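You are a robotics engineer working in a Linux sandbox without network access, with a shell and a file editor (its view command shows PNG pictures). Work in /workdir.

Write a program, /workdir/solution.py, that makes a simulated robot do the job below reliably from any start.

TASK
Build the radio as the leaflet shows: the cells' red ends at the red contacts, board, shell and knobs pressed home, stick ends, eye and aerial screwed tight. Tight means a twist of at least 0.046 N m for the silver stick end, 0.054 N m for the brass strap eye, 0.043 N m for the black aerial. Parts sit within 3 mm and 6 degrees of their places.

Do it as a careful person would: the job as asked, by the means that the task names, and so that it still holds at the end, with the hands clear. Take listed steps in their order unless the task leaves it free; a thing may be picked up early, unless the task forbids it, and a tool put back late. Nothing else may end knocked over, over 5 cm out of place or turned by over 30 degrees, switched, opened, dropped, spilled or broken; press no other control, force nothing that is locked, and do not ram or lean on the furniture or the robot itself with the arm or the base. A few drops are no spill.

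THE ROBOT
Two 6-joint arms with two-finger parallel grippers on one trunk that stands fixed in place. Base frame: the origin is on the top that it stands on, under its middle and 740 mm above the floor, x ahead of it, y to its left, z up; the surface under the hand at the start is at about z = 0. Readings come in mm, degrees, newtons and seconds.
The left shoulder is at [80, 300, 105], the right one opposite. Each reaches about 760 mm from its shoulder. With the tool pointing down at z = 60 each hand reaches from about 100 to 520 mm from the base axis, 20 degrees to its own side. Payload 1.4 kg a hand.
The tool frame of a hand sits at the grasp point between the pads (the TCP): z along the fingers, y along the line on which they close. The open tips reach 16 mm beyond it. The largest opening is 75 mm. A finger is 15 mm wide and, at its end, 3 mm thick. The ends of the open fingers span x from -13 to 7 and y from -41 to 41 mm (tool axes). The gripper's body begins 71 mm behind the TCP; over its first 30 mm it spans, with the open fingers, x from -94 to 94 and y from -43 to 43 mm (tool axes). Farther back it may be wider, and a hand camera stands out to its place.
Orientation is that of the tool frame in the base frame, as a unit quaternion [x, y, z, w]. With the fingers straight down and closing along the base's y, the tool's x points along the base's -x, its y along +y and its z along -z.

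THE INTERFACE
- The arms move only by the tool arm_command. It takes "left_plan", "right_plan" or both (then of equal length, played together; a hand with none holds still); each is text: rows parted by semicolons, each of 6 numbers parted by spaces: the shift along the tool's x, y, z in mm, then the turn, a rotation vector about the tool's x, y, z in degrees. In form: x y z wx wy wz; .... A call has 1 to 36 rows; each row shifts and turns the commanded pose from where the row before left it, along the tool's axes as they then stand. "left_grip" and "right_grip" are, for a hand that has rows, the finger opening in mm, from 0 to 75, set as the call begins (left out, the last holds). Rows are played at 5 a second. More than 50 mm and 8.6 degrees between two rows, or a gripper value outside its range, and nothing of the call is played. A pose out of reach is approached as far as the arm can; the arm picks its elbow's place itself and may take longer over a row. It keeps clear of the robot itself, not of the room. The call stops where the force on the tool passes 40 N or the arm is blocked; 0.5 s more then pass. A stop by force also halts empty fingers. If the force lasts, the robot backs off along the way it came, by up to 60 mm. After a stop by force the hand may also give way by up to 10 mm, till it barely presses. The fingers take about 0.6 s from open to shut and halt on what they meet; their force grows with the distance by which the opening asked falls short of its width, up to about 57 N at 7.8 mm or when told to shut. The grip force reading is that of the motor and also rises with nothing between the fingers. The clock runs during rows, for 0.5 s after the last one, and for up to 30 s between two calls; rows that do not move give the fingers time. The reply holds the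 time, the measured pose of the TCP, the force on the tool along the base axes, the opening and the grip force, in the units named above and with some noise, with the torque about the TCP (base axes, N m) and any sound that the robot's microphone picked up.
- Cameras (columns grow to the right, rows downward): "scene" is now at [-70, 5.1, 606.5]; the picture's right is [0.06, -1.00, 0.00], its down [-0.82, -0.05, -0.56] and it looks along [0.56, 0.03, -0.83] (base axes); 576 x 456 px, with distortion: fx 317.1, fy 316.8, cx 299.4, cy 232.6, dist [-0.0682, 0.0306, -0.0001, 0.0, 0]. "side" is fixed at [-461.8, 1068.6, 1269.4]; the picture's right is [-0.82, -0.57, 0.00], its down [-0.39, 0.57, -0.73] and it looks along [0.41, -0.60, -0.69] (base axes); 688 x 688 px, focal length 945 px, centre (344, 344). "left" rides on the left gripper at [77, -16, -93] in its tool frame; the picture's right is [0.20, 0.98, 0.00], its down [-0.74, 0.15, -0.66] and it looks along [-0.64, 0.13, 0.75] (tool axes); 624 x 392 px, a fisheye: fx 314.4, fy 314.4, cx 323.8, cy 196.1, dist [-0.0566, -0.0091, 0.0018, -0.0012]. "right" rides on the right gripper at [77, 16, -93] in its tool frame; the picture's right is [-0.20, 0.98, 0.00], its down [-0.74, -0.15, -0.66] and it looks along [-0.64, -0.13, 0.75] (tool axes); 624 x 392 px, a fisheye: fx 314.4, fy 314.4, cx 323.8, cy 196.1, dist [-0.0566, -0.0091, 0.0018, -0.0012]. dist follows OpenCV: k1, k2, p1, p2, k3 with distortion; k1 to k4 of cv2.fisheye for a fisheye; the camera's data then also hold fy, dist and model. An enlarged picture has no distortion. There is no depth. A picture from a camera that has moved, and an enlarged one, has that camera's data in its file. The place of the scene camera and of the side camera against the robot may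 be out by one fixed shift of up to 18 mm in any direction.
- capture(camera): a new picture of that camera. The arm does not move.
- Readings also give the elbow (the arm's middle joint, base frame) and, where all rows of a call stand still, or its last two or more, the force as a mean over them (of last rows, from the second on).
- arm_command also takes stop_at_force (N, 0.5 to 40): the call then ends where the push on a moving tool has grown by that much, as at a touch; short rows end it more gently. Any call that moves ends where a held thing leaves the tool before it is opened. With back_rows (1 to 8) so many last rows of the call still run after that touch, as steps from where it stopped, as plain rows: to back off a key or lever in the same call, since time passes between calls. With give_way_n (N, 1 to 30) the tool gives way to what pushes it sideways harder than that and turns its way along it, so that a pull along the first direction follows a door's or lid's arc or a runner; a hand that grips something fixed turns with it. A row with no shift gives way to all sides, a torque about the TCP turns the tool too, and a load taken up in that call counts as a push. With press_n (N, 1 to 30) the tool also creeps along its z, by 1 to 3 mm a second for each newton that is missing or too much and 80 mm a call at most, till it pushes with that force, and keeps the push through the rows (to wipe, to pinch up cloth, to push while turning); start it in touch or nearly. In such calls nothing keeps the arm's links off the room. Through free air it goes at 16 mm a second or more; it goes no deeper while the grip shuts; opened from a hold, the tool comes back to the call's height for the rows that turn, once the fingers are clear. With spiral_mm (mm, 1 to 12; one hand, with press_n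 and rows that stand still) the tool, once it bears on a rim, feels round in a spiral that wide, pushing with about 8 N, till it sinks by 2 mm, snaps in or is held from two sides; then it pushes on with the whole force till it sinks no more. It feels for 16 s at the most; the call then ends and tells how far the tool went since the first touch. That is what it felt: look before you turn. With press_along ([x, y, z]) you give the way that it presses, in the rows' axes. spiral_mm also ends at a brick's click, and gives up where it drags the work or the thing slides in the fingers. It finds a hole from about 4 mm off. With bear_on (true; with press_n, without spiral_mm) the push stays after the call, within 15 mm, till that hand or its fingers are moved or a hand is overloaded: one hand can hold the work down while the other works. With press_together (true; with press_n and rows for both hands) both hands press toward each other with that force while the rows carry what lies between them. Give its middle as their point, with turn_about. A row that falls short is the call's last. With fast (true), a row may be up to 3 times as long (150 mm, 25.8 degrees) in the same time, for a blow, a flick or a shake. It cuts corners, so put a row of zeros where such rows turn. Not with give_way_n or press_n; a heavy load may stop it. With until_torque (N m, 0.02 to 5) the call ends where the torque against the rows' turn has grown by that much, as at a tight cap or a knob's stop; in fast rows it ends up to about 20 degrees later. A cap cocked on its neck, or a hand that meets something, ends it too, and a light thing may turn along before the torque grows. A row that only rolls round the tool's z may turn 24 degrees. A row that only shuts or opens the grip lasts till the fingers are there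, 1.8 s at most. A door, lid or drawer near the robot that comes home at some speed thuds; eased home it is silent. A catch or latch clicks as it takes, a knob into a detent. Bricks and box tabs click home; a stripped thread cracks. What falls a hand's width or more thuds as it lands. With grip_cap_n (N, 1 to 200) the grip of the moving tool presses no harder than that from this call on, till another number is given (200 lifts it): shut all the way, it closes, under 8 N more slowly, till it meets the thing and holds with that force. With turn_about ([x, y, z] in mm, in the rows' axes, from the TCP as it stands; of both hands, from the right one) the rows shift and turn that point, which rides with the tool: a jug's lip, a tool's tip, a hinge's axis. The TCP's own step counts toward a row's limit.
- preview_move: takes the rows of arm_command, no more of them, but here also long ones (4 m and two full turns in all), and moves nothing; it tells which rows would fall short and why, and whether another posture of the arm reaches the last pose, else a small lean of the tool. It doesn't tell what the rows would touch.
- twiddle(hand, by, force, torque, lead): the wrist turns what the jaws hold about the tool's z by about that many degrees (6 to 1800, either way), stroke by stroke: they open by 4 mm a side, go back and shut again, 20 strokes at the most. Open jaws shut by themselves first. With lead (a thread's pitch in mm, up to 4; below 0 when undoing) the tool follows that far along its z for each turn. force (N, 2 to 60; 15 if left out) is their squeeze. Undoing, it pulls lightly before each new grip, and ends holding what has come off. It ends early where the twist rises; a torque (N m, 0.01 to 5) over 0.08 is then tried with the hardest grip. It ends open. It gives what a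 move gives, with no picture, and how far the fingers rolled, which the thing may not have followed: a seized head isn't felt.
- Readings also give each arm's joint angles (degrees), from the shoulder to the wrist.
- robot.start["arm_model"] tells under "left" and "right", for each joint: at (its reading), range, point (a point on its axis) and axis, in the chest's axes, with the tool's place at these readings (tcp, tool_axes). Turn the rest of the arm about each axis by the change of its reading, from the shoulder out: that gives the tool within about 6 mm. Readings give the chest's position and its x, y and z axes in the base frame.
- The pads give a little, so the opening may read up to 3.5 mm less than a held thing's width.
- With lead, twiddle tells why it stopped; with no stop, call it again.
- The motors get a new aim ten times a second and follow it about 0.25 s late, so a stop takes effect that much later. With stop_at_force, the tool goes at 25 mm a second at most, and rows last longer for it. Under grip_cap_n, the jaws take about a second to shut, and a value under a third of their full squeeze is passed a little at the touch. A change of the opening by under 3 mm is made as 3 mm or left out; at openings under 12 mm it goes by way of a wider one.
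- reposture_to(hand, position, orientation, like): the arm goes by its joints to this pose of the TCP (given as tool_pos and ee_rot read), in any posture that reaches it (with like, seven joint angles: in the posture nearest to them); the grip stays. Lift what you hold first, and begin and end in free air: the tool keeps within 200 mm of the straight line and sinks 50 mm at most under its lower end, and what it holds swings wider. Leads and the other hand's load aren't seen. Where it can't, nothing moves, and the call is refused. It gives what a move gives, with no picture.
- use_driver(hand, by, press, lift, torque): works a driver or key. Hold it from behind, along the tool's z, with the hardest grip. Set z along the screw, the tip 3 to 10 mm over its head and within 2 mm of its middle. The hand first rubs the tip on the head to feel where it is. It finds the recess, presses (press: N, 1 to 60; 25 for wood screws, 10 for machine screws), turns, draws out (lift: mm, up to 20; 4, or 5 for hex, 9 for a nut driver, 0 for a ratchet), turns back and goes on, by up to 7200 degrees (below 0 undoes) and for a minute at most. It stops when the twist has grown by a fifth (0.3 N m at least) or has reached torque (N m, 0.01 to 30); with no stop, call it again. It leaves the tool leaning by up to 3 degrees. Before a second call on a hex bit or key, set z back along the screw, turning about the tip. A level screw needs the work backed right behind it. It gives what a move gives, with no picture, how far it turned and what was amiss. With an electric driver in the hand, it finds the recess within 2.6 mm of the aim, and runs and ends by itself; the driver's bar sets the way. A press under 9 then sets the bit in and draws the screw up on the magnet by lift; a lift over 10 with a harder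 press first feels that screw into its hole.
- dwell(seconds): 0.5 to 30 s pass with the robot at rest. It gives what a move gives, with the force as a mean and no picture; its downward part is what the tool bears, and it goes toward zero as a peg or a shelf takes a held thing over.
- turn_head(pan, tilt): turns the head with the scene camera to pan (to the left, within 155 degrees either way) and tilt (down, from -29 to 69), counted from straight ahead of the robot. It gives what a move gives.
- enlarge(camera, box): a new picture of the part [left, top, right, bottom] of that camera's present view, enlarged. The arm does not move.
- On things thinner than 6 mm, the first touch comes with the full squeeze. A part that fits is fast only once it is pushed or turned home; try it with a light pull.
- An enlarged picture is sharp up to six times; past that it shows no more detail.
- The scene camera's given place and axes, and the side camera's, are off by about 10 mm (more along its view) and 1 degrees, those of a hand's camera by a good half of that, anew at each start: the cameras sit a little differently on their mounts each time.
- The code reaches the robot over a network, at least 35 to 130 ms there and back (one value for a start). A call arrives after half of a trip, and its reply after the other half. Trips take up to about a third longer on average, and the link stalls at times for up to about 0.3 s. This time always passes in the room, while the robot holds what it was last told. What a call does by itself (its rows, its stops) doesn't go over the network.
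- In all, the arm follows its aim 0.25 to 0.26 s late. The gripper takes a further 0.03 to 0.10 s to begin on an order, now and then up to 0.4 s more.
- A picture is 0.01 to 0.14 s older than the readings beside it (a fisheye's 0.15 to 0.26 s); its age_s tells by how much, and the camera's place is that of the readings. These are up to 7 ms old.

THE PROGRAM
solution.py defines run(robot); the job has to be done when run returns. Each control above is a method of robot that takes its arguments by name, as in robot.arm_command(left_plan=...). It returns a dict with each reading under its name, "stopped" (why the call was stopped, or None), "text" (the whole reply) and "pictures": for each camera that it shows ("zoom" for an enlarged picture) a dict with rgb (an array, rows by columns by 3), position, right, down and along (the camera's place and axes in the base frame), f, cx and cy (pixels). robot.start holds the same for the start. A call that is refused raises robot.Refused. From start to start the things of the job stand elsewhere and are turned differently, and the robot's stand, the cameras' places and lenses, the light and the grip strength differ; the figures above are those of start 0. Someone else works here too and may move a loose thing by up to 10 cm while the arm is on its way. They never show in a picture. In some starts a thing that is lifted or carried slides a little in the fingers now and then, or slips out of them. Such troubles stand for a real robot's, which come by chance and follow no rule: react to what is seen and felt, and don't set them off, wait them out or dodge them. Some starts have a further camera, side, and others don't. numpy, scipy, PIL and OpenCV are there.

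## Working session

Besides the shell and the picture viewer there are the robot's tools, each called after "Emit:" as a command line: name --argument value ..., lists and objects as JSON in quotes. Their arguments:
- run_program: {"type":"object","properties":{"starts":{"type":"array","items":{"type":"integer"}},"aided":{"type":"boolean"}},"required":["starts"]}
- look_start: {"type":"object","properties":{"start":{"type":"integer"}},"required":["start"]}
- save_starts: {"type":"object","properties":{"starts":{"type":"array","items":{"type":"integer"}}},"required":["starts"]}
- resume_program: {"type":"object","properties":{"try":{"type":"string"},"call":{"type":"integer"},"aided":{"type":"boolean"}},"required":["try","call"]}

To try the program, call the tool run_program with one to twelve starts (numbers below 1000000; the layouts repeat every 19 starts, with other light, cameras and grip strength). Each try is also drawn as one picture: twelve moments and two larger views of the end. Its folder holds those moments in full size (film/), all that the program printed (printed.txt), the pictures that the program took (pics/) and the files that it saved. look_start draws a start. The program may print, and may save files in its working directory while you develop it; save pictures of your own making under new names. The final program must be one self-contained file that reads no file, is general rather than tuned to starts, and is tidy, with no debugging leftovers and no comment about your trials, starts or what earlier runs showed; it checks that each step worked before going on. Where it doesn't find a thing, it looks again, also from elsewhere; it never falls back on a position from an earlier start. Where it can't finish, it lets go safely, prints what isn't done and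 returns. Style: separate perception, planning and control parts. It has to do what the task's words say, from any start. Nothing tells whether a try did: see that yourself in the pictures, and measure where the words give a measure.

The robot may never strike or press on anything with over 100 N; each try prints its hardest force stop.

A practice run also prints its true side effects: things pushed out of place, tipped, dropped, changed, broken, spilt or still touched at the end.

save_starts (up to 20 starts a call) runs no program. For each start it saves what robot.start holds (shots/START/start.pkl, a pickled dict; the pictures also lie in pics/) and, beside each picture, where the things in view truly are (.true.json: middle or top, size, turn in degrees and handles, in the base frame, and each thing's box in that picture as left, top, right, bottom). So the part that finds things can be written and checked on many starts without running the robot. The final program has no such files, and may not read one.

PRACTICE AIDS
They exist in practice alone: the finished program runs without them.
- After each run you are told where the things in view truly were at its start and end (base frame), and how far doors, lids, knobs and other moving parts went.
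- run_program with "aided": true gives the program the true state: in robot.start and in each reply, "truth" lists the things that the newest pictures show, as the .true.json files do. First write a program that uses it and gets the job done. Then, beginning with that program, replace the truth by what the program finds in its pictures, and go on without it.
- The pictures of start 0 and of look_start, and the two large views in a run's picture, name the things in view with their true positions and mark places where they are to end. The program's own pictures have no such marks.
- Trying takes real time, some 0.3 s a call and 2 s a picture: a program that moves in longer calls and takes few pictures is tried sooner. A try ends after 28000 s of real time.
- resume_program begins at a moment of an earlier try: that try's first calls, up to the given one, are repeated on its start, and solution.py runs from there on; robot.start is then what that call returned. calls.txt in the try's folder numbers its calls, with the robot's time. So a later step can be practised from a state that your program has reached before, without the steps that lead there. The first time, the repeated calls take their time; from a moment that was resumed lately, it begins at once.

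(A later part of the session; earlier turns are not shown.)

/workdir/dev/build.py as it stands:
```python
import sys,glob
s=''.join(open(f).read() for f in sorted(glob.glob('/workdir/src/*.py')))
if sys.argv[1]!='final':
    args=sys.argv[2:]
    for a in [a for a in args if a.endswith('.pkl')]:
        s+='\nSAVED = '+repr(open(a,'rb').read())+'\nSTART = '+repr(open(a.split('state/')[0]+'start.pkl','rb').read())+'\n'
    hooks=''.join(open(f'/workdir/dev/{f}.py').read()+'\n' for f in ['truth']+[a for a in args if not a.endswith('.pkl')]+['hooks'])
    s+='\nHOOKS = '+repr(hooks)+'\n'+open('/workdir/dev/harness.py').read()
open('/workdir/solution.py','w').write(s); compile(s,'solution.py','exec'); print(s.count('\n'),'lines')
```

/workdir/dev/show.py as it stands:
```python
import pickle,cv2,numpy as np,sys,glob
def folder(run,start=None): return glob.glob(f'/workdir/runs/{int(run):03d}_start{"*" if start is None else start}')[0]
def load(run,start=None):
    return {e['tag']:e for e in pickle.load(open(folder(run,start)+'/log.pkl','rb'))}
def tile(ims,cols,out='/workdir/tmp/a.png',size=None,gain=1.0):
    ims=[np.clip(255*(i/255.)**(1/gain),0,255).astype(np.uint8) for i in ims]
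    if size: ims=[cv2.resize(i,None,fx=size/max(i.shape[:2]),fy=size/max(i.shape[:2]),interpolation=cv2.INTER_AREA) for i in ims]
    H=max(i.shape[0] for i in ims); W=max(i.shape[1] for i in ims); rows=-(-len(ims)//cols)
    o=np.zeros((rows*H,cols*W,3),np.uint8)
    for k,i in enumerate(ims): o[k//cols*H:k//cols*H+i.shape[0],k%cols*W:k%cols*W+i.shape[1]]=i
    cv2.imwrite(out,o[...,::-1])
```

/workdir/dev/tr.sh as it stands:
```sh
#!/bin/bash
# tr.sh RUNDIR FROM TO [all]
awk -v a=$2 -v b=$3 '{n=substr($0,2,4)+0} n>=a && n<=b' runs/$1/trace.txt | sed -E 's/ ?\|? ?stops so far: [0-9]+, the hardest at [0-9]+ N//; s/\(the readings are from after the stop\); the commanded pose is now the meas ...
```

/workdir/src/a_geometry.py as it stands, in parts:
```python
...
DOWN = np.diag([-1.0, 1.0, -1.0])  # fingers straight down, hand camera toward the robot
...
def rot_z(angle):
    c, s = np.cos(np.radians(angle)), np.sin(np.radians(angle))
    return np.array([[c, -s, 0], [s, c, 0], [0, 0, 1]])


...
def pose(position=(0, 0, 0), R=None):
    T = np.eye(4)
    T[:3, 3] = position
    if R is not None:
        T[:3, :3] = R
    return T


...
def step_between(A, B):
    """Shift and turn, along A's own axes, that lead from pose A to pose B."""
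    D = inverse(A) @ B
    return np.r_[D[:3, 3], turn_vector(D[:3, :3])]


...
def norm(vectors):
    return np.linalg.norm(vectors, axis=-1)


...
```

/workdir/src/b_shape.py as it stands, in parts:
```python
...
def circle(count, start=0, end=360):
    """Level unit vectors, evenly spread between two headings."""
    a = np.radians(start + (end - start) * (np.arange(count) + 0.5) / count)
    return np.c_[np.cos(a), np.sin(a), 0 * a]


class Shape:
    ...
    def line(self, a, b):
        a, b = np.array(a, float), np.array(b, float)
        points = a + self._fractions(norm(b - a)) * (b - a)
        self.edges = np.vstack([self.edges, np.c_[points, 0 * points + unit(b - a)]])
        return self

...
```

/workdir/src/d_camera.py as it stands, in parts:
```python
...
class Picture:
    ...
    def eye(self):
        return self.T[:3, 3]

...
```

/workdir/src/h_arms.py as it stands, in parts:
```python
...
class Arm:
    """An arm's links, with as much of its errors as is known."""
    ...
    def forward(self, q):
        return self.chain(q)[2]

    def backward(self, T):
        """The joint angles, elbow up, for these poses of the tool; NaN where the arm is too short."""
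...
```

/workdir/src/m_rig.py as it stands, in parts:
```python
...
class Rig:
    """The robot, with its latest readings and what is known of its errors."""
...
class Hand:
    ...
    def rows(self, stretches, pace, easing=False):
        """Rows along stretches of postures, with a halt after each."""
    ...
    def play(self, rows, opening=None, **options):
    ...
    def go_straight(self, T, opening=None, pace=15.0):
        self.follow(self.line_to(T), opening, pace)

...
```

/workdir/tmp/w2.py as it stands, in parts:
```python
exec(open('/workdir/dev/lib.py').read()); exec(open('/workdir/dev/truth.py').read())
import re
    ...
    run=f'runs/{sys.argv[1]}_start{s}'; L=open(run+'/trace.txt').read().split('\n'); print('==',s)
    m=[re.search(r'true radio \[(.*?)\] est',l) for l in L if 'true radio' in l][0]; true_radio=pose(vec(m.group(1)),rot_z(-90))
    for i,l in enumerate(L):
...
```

```bash
cd /workdir; W=150 dev/tr.sh 019_start39 212 227 all | grep -v held; W=150 dev/tr.sh 019_start23 131 170 all | grep -v held | grep -v "radio seen"; sed -n '/^215\b/,/^219\b/p' runs/019_start39/calls.txt | cut -c1-420
```

```text
[ 213 441.5] . l arm_com 4 [230.78 252.14 47.45] F [-0.1, 0.4, -1.8] w 16.0 41.6 
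[ 213 441.5] insert 1
[ 214 444.2] . l arm_com 10 [385.34 96.47 97.41] F [-2.2, 1.8, -0.6] w 16.0 41.5 
[ 214 444.2] aim 1
[ 215 444.2] radio seen off by [-0.47 -1.91 -0.36] [-0.03 -0.02 -0.98]
[ 216 446.4] . l arm_com 6 [390.96 94.6 80.32] F [-0.5, 0.6, 1.4] w 15.8 42.0 
[ 217 448.4] . l arm_com 7 [390.38 95.14 75.59] F [0.3, -1.1, -0.1] w 15.8 41.5 
[ 218 448.4] radio seen off by [-0.28 -1.48 -0.19] [-0.22 -0.1 -0.92]
[ 219 450.6] . l arm_com 7 [390.5 96.52 76.25] F [-2.4, 1.0, 0.9] w 15.8 41.6 
[ 220 450.6] radio seen off by [-0.39 -1.59 -0.18] [-0.19 -0.11 -0.92]
[ 221 453.0] . l arm_com 7 [389.14 94.75 77.29] F [-1.9, 0.3, 0.3] w 15.8 42.0 
[ 222 453.0] radio seen off by [-0.56 -1.28 -0.4 ] [-0.19 -0.07 -0.9 ]
[ 223 455.3] . l arm_com 7 [388.76 95.82 75.97] F [-0.1, 0.5, 0.5] w 15.8 41.3 
[ 224 455.3] radio seen off by [-0.38 -1.25 -0.4 ] [-0.19 -0.11 -0.92]
[ 225 457.6] . l arm_com 7 [389.79 96.56 77.32] F [-0.4, -0.1, 0.7] w 15.8 40.9 
[ 226 457.6] radio seen off by [-0.43 -1.65 -0.4 ] [-0.2 -0.12 -0.92]
[ 226 457.6] enter
[ 227 459.4] . l arm_com 7 {'stop_at_force': 6} [388.96 95.79 72.32] F [-2.6, 1.6, 0.0] w 15.8 41.5 stopped in row 5 (left hand): the force on the too
[ 131 306.8] . l arm_com 4 [251.15 177. 27.8 ] F [0.0, -0.9, 0.8] w 25.9 0.0 
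[ 132 308.0] . l arm_com 1 {'grip_cap_n': 45.0, 'left_grip': 0.0} [250.95 176.81 27.38] F [-0.1, 0.2, 0.8] w 15.6 42.4 
[ 134 309.6] . l arm_com 4 [251.35 176.58 47.31] F [0.2, -0.4, -1.1] w 15.6 42.3 
[ 134 309.6] insert 0
[ 135 313.2] . l arm_com 15 [370.36 87.46 98.36] F [-2.2, 1.7, -2.0] w 15.6 42.4 
[ 135 313.2] aim 0
[ 137 315.6] . l arm_com 6 [371.24 87.18 80.52] F [-1.0, 0.9, 0.2] w 15.6 41.9 
[ 138 317.5] . l arm_com 7 [371.72 85.85 78.98] F [-0.3, 0.1, 1.1] w 15.6 42.0 
[ 140 319.8] . l arm_com 7 [373.01 88.01 77.78] F [0.6, -0.3, 0.6] w 15.6 42.6 
[ 142 322.1] . l arm_com 7 [373.04 88.12 77.21] F [-1.6, 1.2, -0.3] w 15.6 41.8 
[ 144 324.3] . l arm_com 7 [372.52 88.16 78.12] F [-0.6, 1.0, 0.4] w 15.6 42.9 
[ 145 324.3] enter
[ 146 326.0] . l arm_com 7 {'stop_at_force': 6} [372.34 88.37 74.32] F [-1.3, 0.9, -0.3] w 15.6 42.6 stopped in row 4 (left hand): the force on the to
[ 147 343.2] . l arm_com 2 {'press_n': 9, 'spiral_mm': 6} [368.52 87.51 72.94] F [1.5, -2.6, 11.5] w 15.6 42.4 the left tool went since the first touc
[ 148 344.9] . l arm_com 6 {'press_n': 1.5} [365.09 87.18 73.67] F [0.2, 0.4, 3.1] w 15.6 41.8 
[ 150 346.4] . l arm_com 3 [357.04 90.11 79.71] F [-1.3, 1.4, -0.8] w 15.6 41.9 
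[ 150 346.4] aim 0
[ 152 348.3] . l arm_com 5 [371.71 88.02 82.05] F [-2.5, 1.8, -1.1] w 15.6 42.3 
[ 153 350.3] . l arm_com 7 [370.07 88.14 78.27] F [-1.9, 1.7, -1.0] w 15.6 42.6 
[ 155 352.6] . l arm_com 7 [371.84 88. 78.35] F [0.4, -0.7, 1.2] w 15.6 42.2 
[ 156 352.6] enter
[ 157 354.4] . l arm_com 7 {'stop_at_force': 6} [371.85 88.41 74.47] F [-1.4, 1.4, -1.1] w 15.6 41.8 stopped in row 4 (left hand): the force on the to
[ 158 371.5] . l arm_com 2 {'press_n': 9, 'spiral_mm': 6} [369.08 89.18 72.9 ] F [-0.5, -3.3, 11.2] w 15.6 42.3 the left tool went since the first tou
[ 159 373.2] . l arm_com 6 {'press_n': 1.5} [363.12 92.9 73.15] F [1.1, -3.3, 8.1] w 15.6 42.2 
[ 161 374.8] . l arm_com 3 [357.35 97.99 79.62] F [-0.6, 0.9, -0.8] w 15.6 41.9 
[ 161 374.8] aim 0
[ 163 376.9] . l arm_com 6 [370.82 88.6 81.91] F [-2.7, 2.8, -0.8] w 15.6 42.3 
[ 164 378.8] . l arm_com 7 [369.98 88.8 78.5 ] F [-0.7, -1.0, 0.8] w 15.6 42.1 
[ 166 381.1] . l arm_com 7 [371.25 89.21 77.57] F [-1.0, 0.9, 0.7] w 15.6 42.2 
[ 167 381.1] enter
[ 168 382.6] . l arm_com 6 {'stop_at_force': 6} [370.76 88.72 74.87] F [-2.6, 1.9, -0.8] w 15.6 42.0 stopped in row 4 (left hand): the force on the to
[ 169 399.8] . l arm_com 2 {'press_n': 9, 'spiral_mm': 6} [368.09 89.26 72.81] F [2.3, -4.0, 11.3] w 15.6 42.2 the left tool went since the first touc
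[ 170 401.5] . l arm_com 6 {'press_n': 1.5} [366.15 90.38 73.7 ] F [0.4, -0.8, 2.3] w 15.6 42.4 
215 444.2 s enlarge
216 446.4 s arm_command
217 448.4 s arm_command
218 448.4 s enlarge
219 450.6 s arm_command
```

```bash
cd /workdir
cat > dev/x5.py <<'EOF'
def dev_run(robot):
    rig=Rig(robot); h=list(rig.hands.values())[0]; A=h.ideal; log=[]
    def q(): return A.backward(h.read_pose)
    cmd=[None]
    def jog(dqs,tag,**k):
        c=q(); rows=[]
        for dq in dqs: rows.append(step_between(A.forward(c),A.forward(c+dq))); c=c+dq
        r=h.play(rows,**k); cmd[0]=cmd[0]+np.sum(dqs,axis=0); log.append((tag,cmd[0].copy(),q(),r['t'],r['left_force'],r['left_torque'],r['left_joint angles']))
    T=pose((330,200,110),rot_z(-45)@DOWN); h.go_straight(T); h.play([np.zeros(6)]*3); cmd[0]=q()
    E=np.eye(6); O=np.zeros(6)
    for j in range(5):
        st=.04 if j==0 else .08
        for way,n in ((1,16),(-1,26),(1,10)):
            for i in range(n): jog([way*st*E[j]],f'step{j}')
    for j in (1,3,4,0):
        for size in (.6,.3,-.9,-.3,-.15,.9,.15,.15):
            jog([size*E[j]*(.5 if j==0 else 1)],f'jump{j}'); jog([O],f'wait{j}')
    D=np.array([.5,1,1,1,1,1]); rng=np.random.default_rng(1)
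    for per in (1,2):
        for rep in range(6):
            jog([rng.uniform(-1.5,1.5,6)]+[O],'kick')
            amps=np.linspace(1.6 if per==1 else 1.0,.15,12); path=[O]+[D*a*(-1)**i for i,a in enumerate(amps)]+[O]
            jog([(b-a)/per for a,b in zip(path,path[1:]) for _ in range(per)],f'dither{per}')
    for n in (1,4,12):
        for rep in range(6):
            jog([-1.2*D,O],'back'); jog([1.2*D/n]*n+[O],f'ramp{n}')
    pickle.dump(log,open('log.pkl','wb'))
EOF
python dev/build.py dev x5
```

```text
2319 lines
```

Emit:
run_program --starts '[21,23,39]' --aided true

```text
start 21: the program ran to its end; ended at 252 s after 328 calls; force stops 0; side effects: none; picture: runs/020_start21/film.png
truly, at the start (base frame, mm): yellow cell middle [200.0, -10.0, 17.0], turned -90.0 degrees; yellow cell middle [250.0, -10.0, 17.0], turned -90.0 degrees; black display middle [297.0, -273.0, 22.0], turned -179.0 degrees; purple radio module middle [186.0, -227.0, 30.0], turned -24.0 degrees; red gimbal middle [408.0, 238.0, 32.0], turned -140.0 degrees; orange switch middle [167.0, -32.0, 32.0], turned -150.0 degrees; blue gimbal middle [391.0, -183.0, 32.0], turned -140.0 degrees; orange switch middle [354.0, -101.0, 32.0], turned 112.0 degrees; green main board middle [252.0, -123.0, 15.0], turned -32.0 degrees; white front shell middle [232.0, 501.0, 21.0], turned -50.0 degrees; silver stick end middle [334.0, -194.0, 14.0], turned -68.0 degrees; black knob middle [216.0, 257.0, 16.0], turned -136.0 degrees; silver stick end middle [385.0, -253.0, 14.0], turned -172.0 degrees; black knob middle [248.0, 316.0, 16.0], turned 71.0 degrees; brass strap eye middle [377.0, 316.0, 16.0], turned -93.0 degrees; black aerial middle [405.0, -10.0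, 48.0], turned -90.0 degrees
truly, at the end (base frame, mm): yellow cell middle [200.0, -10.0, 17.0], turned -90.0 degrees; yellow cell middle [250.0, -10.0, 17.0], turned -90.0 degrees; black display middle [297.0, -273.0, 22.0], turned -179.0 degrees; purple radio module middle [186.0, -227.0, 30.0], turned -24.0 degrees; red gimbal middle [408.0, 238.0, 32.0], turned -140.0 degrees; orange switch middle [167.0, -32.0, 32.0], turned -150.0 degrees; blue gimbal middle [391.0, -183.0, 32.0], turned -140.0 degrees; orange switch middle [354.0, -101.0, 32.0], turned 112.0 degrees; green main board middle [252.0, -123.0, 15.0], turned -32.0 degrees; white front shell middle [232.0, 501.0, 21.0], turned -50.0 degrees; silver stick end middle [334.0, -194.0, 14.0], turned -68.0 degrees; black knob middle [216.0, 257.0, 16.0], turned -136.0 degrees; silver stick end middle [385.0, -253.0, 14.0], turned -172.0 degrees; black knob middle [248.0, 316.0, 16.0], turned 71.0 degrees; brass strap eye middle [377.0, 316.0, 16.0], turned -93.0 degrees; black aerial middle [405.0, -10.0, 48.0], turned -90.0 degrees
row can; nothing moved

The above exception was the direct cause of the following exception:

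Traceback (most recent call last):
  File "solution.py", line 2317, in run
    try: (G.get('dev_run') or _run)(Spy(robot))
         ~~~~~~~~~~~~~~~~~~~~~~~~~~^^^^^^^^^^^^
  File "<string>", line 42, in dev_run
  File "<string>", line 27, in jog
  File "solution.py", line 1777, in play
    reply = self.rig.call('arm_command', **{f'{self.arm.side}_plan': plan_text(rows[first:first + 36])}, **options)
  File "solution.py", line 1707, in call
    raise Setback(f'{control} was refused: {refusal}') from refusal
<run_path>.Setback: arm_command was refused: row 2 steps farther than a row can; nothing moved

real 209 cpu 2

start 23: the program ran to its end; ended at 249 s after 328 calls; force stops 0; side effects: none; picture: runs/020_start23/film.png
truly, at the start (base frame, mm): yellow cell middle [154.0, -24.0, 9.0], turned -108.0 degrees; yellow cell middle [300.0, -110.0, 17.0], turned -90.0 degrees; black display middle [484.0, -222.0, 22.0], turned -62.0 degrees; purple radio module middle [307.0, -375.0, 30.0], turned -103.0 degrees; red gimbal middle [483.0, 0.0, 32.0], turned 103.0 degrees; orange switch middle [444.0, -377.0, 32.0], turned -159.0 degrees; blue gimbal middle [223.0, -358.0, 32.0], turned 156.0 degrees; orange switch middle [474.0, -311.0, 32.0], turned -30.0 degrees; green main board middle [310.0, -210.0, 15.0], turned -90.0 degrees; white front shell middle [322.0, 383.0, 21.0], turned 45.0 degrees; silver stick end middle [397.0, -245.0, 14.0], turned -160.0 degrees; black knob middle [250.0, 175.0, 16.0], turned -90.0 degrees; silver stick end middle [413.0, -323.0, 14.0], turned -104.0 degrees; black knob middle [302.0, 193.0, 16.0], turned 83.0 degrees; brass strap eye middle [436.0, 219.0, 16.0], turned -29.0 degrees; black aerial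 middle [455.0, -110.0, 48.0], turned -90.0 degrees
truly, at the end (base frame, mm): yellow cell middle [154.0, -24.0, 9.0], turned -108.0 degrees; yellow cell middle [300.0, -110.0, 17.0], turned -90.0 degrees; black display middle [484.0, -222.0, 22.0], turned -62.0 degrees; purple radio module middle [307.0, -375.0, 30.0], turned -103.0 degrees; red gimbal middle [483.0, 0.0, 32.0], turned 103.0 degrees; orange switch middle [444.0, -377.0, 32.0], turned -159.0 degrees; blue gimbal middle [223.0, -358.0, 32.0], turned 156.0 degrees; orange switch middle [474.0, -311.0, 32.0], turned -30.0 degrees; green main board middle [310.0, -210.0, 15.0], turned -90.0 degrees; white front shell middle [322.0, 383.0, 21.0], turned 45.0 degrees; silver stick end middle [397.0, -245.0, 14.0], turned -160.0 degrees; black knob middle [250.0, 175.0, 16.0], turned -90.0 degrees; silver stick end middle [413.0, -323.0, 14.0], turned -104.0 degrees; black knob middle [302.0, 193.0, 16.0], turned 83.0 degrees; brass strap eye middle [436.0, 219.0, 16.0], turned -29.0 degrees; black aerial middle [455.0, -110.0, 48.0], turned -90.0 degrees
row can; nothing moved

The above exception was the direct cause of the following exception:

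Traceback (most recent call last):
  File "solution.py", line 2317, in run
    try: (G.get('dev_run') or _run)(Spy(robot))
         ~~~~~~~~~~~~~~~~~~~~~~~~~~^^^^^^^^^^^^
  File "<string>", line 42, in dev_run
  File "<string>", line 27, in jog
  File "solution.py", line 1777, in play
    reply = self.rig.call('arm_command', **{f'{self.arm.side}_plan': plan_text(rows[first:first + 36])}, **options)
  File "solution.py", line 1707, in call
    raise Setback(f'{control} was refused: {refusal}') from refusal
<run_path>.Setback: arm_command was refused: row 2 steps farther than a row can; nothing moved

real 203 cpu 2

start 39: the program ran to its end; ended at 252 s after 328 calls; force stops 0; side effects: none; picture: runs/020_start39/film.png
truly, at the start (base frame, mm): yellow cell middle [155.0, 31.0, 9.0], turned -68.0 degrees; yellow cell middle [300.0, -10.0, 17.0], turned -90.0 degrees; black display middle [207.0, -37.0, 22.0], turned 18.0 degrees; purple radio module middle [231.0, -278.0, 30.0], turned -60.0 degrees; red gimbal middle [466.0, 267.0, 32.0], turned -162.0 degrees; orange switch middle [347.0, -175.0, 32.0], turned -117.0 degrees; blue gimbal middle [378.0, -274.0, 32.0], turned 140.0 degrees; orange switch middle [359.0, -113.0, 32.0], turned 34.0 degrees; green main board middle [310.0, -110.0, 15.0], turned -90.0 degrees; white front shell middle [255.0, 448.0, 21.0], turned 45.0 degrees; silver stick end middle [405.0, -140.0, 14.0], turned -119.0 degrees; black knob middle [212.0, 252.0, 16.0], turned 89.0 degrees; silver stick end middle [336.0, -212.0, 14.0], turned 119.0 degrees; black knob middle [280.0, 282.0, 16.0], turned 175.0 degrees; brass strap eye middle [379.0, 261.0, 16.0], turned 180.0 degrees; black aerial middle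 [455.0, -10.0, 48.0], turned -90.0 degrees
truly, at the end (base frame, mm): yellow cell middle [155.0, 31.0, 9.0], turned -68.0 degrees; yellow cell middle [300.0, -10.0, 17.0], turned -90.0 degrees; black display middle [207.0, -37.0, 22.0], turned 18.0 degrees; purple radio module middle [231.0, -278.0, 30.0], turned -60.0 degrees; red gimbal middle [466.0, 267.0, 32.0], turned -162.0 degrees; orange switch middle [347.0, -175.0, 32.0], turned -117.0 degrees; blue gimbal middle [378.0, -274.0, 32.0], turned 140.0 degrees; orange switch middle [359.0, -113.0, 32.0], turned 34.0 degrees; green main board middle [310.0, -110.0, 15.0], turned -90.0 degrees; white front shell middle [255.0, 448.0, 21.0], turned 45.0 degrees; silver stick end middle [405.0, -140.0, 14.0], turned -119.0 degrees; black knob middle [212.0, 252.0, 16.0], turned 89.0 degrees; silver stick end middle [336.0, -212.0, 14.0], turned 119.0 degrees; black knob middle [280.0, 282.0, 16.0], turned 175.0 degrees; brass strap eye middle [379.0, 261.0, 16.0], turned 180.0 degrees; black aerial middle [455.0, -10.0, 48.0], turned -90.0 degrees
row can; nothing moved

The above exception was the direct cause of the following exception:

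Traceback (most recent call last):
  File "solution.py", line 2317, in run
    try: (G.get('dev_run') or _run)(Spy(robot))
         ~~~~~~~~~~~~~~~~~~~~~~~~~~^^^^^^^^^^^^
  File "<string>", line 42, in dev_run
  File "<string>", line 27, in jog
  File "solution.py", line 1777, in play
    reply = self.rig.call('arm_command', **{f'{self.arm.side}_plan': plan_text(rows[first:first + 36])}, **options)
  File "solution.py", line 1707, in call
    raise Setback(f'{control} was refused: {refusal}') from refusal
<run_path>.Setback: arm_command was refused: row 2 steps farther than a row can; nothing moved

real 205 cpu 2
```

```bash
cd /workdir; cat > tmp/w3.py <<'EOF'
exec(open('/workdir/dev/lib.py').read())
import re
A=Arm('left'); T=pose((330,200,110),rot_z(-45)@DOWN); q=A.backward(T); print(q)
J=np.array([(A.forward(q+.01*e)[:3,3]-T[:3,3])/.01 for e in np.eye(6)]); print(J)
W,H=1500,900; im=np.full((H,W,3),255,np.uint8)
for r,s in enumerate((21,23,39)):
    P=np.array([[float(x) for x in re.findall(r'\[(.*?)\]',l)[1].split()] for l in open(f'runs/020_start{s}/trace.txt') if 'arm_com' in l]); P0=P[1:]
    i=0
    for j in range(5):
        st=.04 if j==0 else .08; c=np.cumsum([0]+[st]*16+[-st]*26+[st]*10); seg=P0[i:i+53]-P0[i]; i+=52
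        a=seg@J[j]/(J[j]@J[j]); off=norm(seg-a[:,None]*J[j])
        k=100*(2 if j==0 else 1); pts=np.c_[150+300*j+k*c,150+300*r-k*a].astype(np.int32); cv2.polylines(im,[pts],False,(0,0,255),1)
        for p in pts: cv2.circle(im,tuple(p),2,(0,0,0),-1)
        cv2.line(im,(50+300*j,250+300*r),(250+300*j,50+300*r),(200,200,200)); cv2.putText(im,f'J{j+1} off {off.max():.1f}',(20+300*j,20+300*r),0,.6,(0,0,0))
    for j in (1,3,4,0):
        seg=np.diff(P0[i:i+17],axis=0); i+=16; a=seg@J[j]/(J[j]@J[j]); print(s,j+1,np.c_[np.array((.6,.3,-.9,-.3,-.15,.9,.15,.15))*(.5 if j==0 else 1),a[::2],a[1::2]].round(2).tolist())
cv2.imwrite('tmp/a.png',im)
EOF
python tmp/w3.py; python -c "
import pickle; d=pickle.load(open('/workdir/runs/020_start21/start.pkl','rb')); print({k:v for k,v in d.items() if k.startswith('left')}); print({k:v for k,v in d['pictures']['left'].items() if k!='rgb'})"
```

```text
[ 23.53  12.36  94.26  73.38  90.   -21.47]
[[-1.75 -4.71  0.  ]
 [ 0.08 -0.03 -4.67]
 [-4.05  1.76 -3.68]
 [-3.85  1.67  0.72]
 [ 1.16  2.66  0.28]
 [-0.54 -0.54  0.  ]]
{'left_tool_pos': [398.4, 297.2, 135.6], 'left_ee_rot': [-0.002, 1.0, -0.003, 0.0], 'left_force': [-0.6, 0.1, 0.0], 'left_torque': [0.01, -0.03, 0.02], 'left_width': 75.0, 'left_gripper_force': 0.1, 'left_joint angles': [0.2, 25.0, 0.0, 71.5, 83.4, 89.7, 0.4], 'left_elbow': [192.0, 299.0, 344.0]}
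{'position': array([320. , 281.2, 228.8]), 'right': array([-0.2065,  0.9785, -0.0052]), 'down': array([0.7376, 0.1591, 0.6563]), 'along': array([ 0.643 ,  0.1316, -0.7545]), 'f': 314.4, 'cx': 323.8, 'cy': 196.1, 'fy': 314.4, 'dist': array([-0.0566, -0.0091,  0.0018, -0.0012]), 'model': 'fisheye', 'age_s': 0.244}Traceback (most recent call last):
  File "/workdir/tmp/w3.py", line 7, in <module>
    P=np.array([[float(x) for x in re.findall(r'\[(.*?)\]',l)[1].split()] for l in open(f'runs/020_start{s}/trace.txt') if 'arm_com' in l]); P0=P[1:]
                                   ~~~~~~~~~~~~~~~~~~~~~~~~~~^^^
IndexError: list index out of range
```

View /workdir/tmp/a.png

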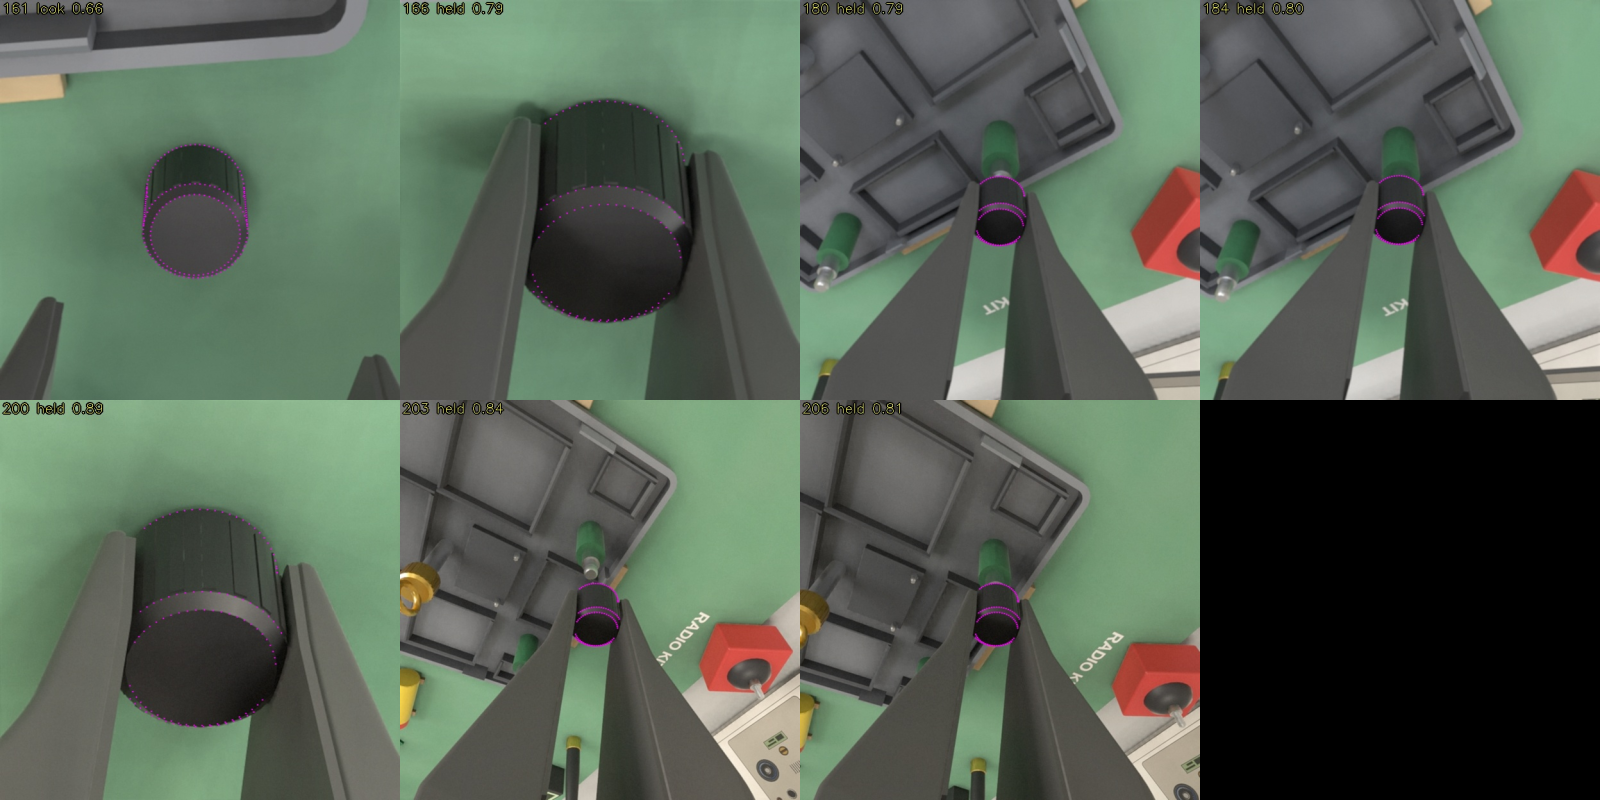

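```bash
cd /workdir; sed -i "s/if 'arm_com' in l\]/if '. l arm_com' in l]/" tmp/w3.py; python tmp/w3.py
```

```text
[ 23.53  12.36  94.26  73.38  90.   -21.47]
[[-1.75 -4.71  0.  ]
 [ 0.08 -0.03 -4.67]
 [-4.05  1.76 -3.68]
 [-3.85  1.67  0.72]
 [ 1.16  2.66  0.28]
 [-0.54 -0.54  0.  ]]
21 2 [[0.6, 0.43, 0.09], [0.3, 0.13, 0.0], [-0.9, -0.64, 0.02], [-0.3, -0.19, 0.0], [-0.15, -0.19, 0.0], [0.9, 0.52, 0.02], [0.15, 0.04, 0.0], [0.15, 0.23, 0.0]]
21 4 [[0.6, 0.5, 0.0], [0.3, 0.28, -0.02], [-0.9, -0.64, -0.02], [-0.3, -0.31, -0.05], [-0.15, -0.19, 0.04], [0.9, 0.68, 0.0], [0.15, 0.0, 0.02], [0.15, 0.24, 0.01]]
21 5 [[0.6, 0.44, -0.03], [0.3, 0.2, 0.0], [-0.9, -0.46, 0.02], [-0.3, -0.19, 0.02], [-0.15, -0.21, 0.01], [0.9, 0.5, -0.02], [0.15, 0.0, 0.0], [0.15, 0.14, 0.0]]
21 1 [[0.3, 0.03, -0.03], [0.15, 0.19, 0.0], [-0.45, -0.2, 0.0], [-0.15, -0.19, -0.01], [-0.08, -0.26, 0.0], [0.45, 0.43, -0.0], [0.08, 0.0, 0.0], [0.08, 0.02, 0.01]]
23 2 [[0.6, 0.41, 0.0], [0.3, 0.06, 0.0], [-0.9, -0.45, 0.0], [-0.3, -0.3, -0.0], [-0.15, -0.27, 0.02], [0.9, 0.81, 0.02], [0.15, 0.0, 0.0], [0.15, 0.24, 0.0]]
23 4 [[0.6, 0.32, -0.0], [0.3, 0.2, 0.03], [-0.9, -0.56, 0.02], [-0.3, -0.26, 0.0], [-0.15, -0.11, 0.02], [0.9, 0.37, -0.0], [0.15, 0.25, 0.03], [0.15, 0.06, 0.0]]
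23 5 [[0.6, 0.32, 0.01], [0.3, 0.07, 0.06], [-0.9, -0.28, 0.04], [-0.3, -0.24, 0.0], [-0.15, -0.15, 0.01], [0.9, 0.47, 0.01], [0.15, 0.11, 0.0], [0.15, 0.08, 0.01]]
23 1 [[0.3, 0.21, 0.0], [0.15, 0.19, 0.0], [-0.45, -0.3, 0.02], [-0.15, -0.13, -0.04], [-0.08, -0.11, 0.0], [0.45, 0.42, 0.0], [0.08, -0.01, 0.02], [0.08, -0.01, -0.02]]
39 2 [[0.6, 0.36, -0.02], [0.3, 0.45, 0.0], [-0.9, -0.62, -0.02], [-0.3, -0.21, 0.0], [-0.15, -0.21, 0.0], [0.9, 0.66, 0.0], [0.15, 0.08, -0.0], [0.15, 0.06, 0.0]]
39 4 [[0.6, 0.21, 0.0], [0.3, 0.44, -0.0], [-0.9, -0.51, 0.0], [-0.3, -0.26, 0.0], [-0.15, -0.18, -0.03], [0.9, 0.57, -0.02], [0.15, 0.1, 0.02], [0.15, 0.09, -0.0]]
39 5 [[0.6, 0.36, 0.03], [0.3, 0.39, 0.0], [-0.9, -0.64, 0.04], [-0.3, -0.26, 0.01], [-0.15, -0.2, 0.0], [0.9, 0.67, -0.02], [0.15, 0.0, 0.0], [0.15, 0.0, -0.01]]
39 1 [[0.3, 0.11, 0.0], [0.15, 0.16, 0.04], [-0.45, -0.39, 0.0], [-0.15, -0.2, 0.0], [-0.08, -0.01, 0.0], [0.45, 0.32, 0.02], [0.08, 0.0, 0.0], [0.08, 0.05, 0.0]]
```

```bash
cd /workdir; wc -l src/* dev/*; ls runs
```

```text
   113 src/a_geometry.py
   166 src/b_shape.py
   243 src/c_parts.py
    77 src/d_camera.py
   119 src/e_fit.py
   271 src/f_find.py
    85 src/g_map.py
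    95 src/h_arms.py
    86 src/i_calibration.py
   401 src/k_plan.py
   198 src/m_rig.py
   364 src/n_skills.py
    28 src/o_job.py
    11 dev/aid.py
     9 dev/build.py
    23 dev/cam.py
    28 dev/e1.py
    45 dev/e2.py
    19 dev/e3.py
    33 dev/e4.py
    20 dev/e5.py
    45 dev/exp_base.py
    50 dev/fake.py
    71 dev/harness.py
    56 dev/hooks.py
    38 dev/kin.py
    80 dev/lib.py
    11 dev/lk.py
    56 dev/pm.py
    11 dev/show.py
     3 dev/tr.sh
    18 dev/truth.py
    16 dev/views.py
    18 dev/x1.py
    19 dev/x2.py
    15 dev/x3.py
    36 dev/x4.py
    27 dev/x5.py
  3004 total
002_start4
003_start4
004_start4
005_start4
006_start4
007_start9
008_start9
009_start22
009_start24
009_start25
009_start30
009_start31
009_start33
009_start36
009_start45
010_start4
011_start11
011_start4
012_start11
012_start13
012_start4
012_start5
013_start0
013_start11
014_start0
014_start11
015_start0
016_start0
017_start0
018_start17
018_start2
018_start8
019_start19
019_start21
019_start23
019_start27
019_start28
019_start32
019_start39
019_start55
020_start21
020_start23
020_start39
```

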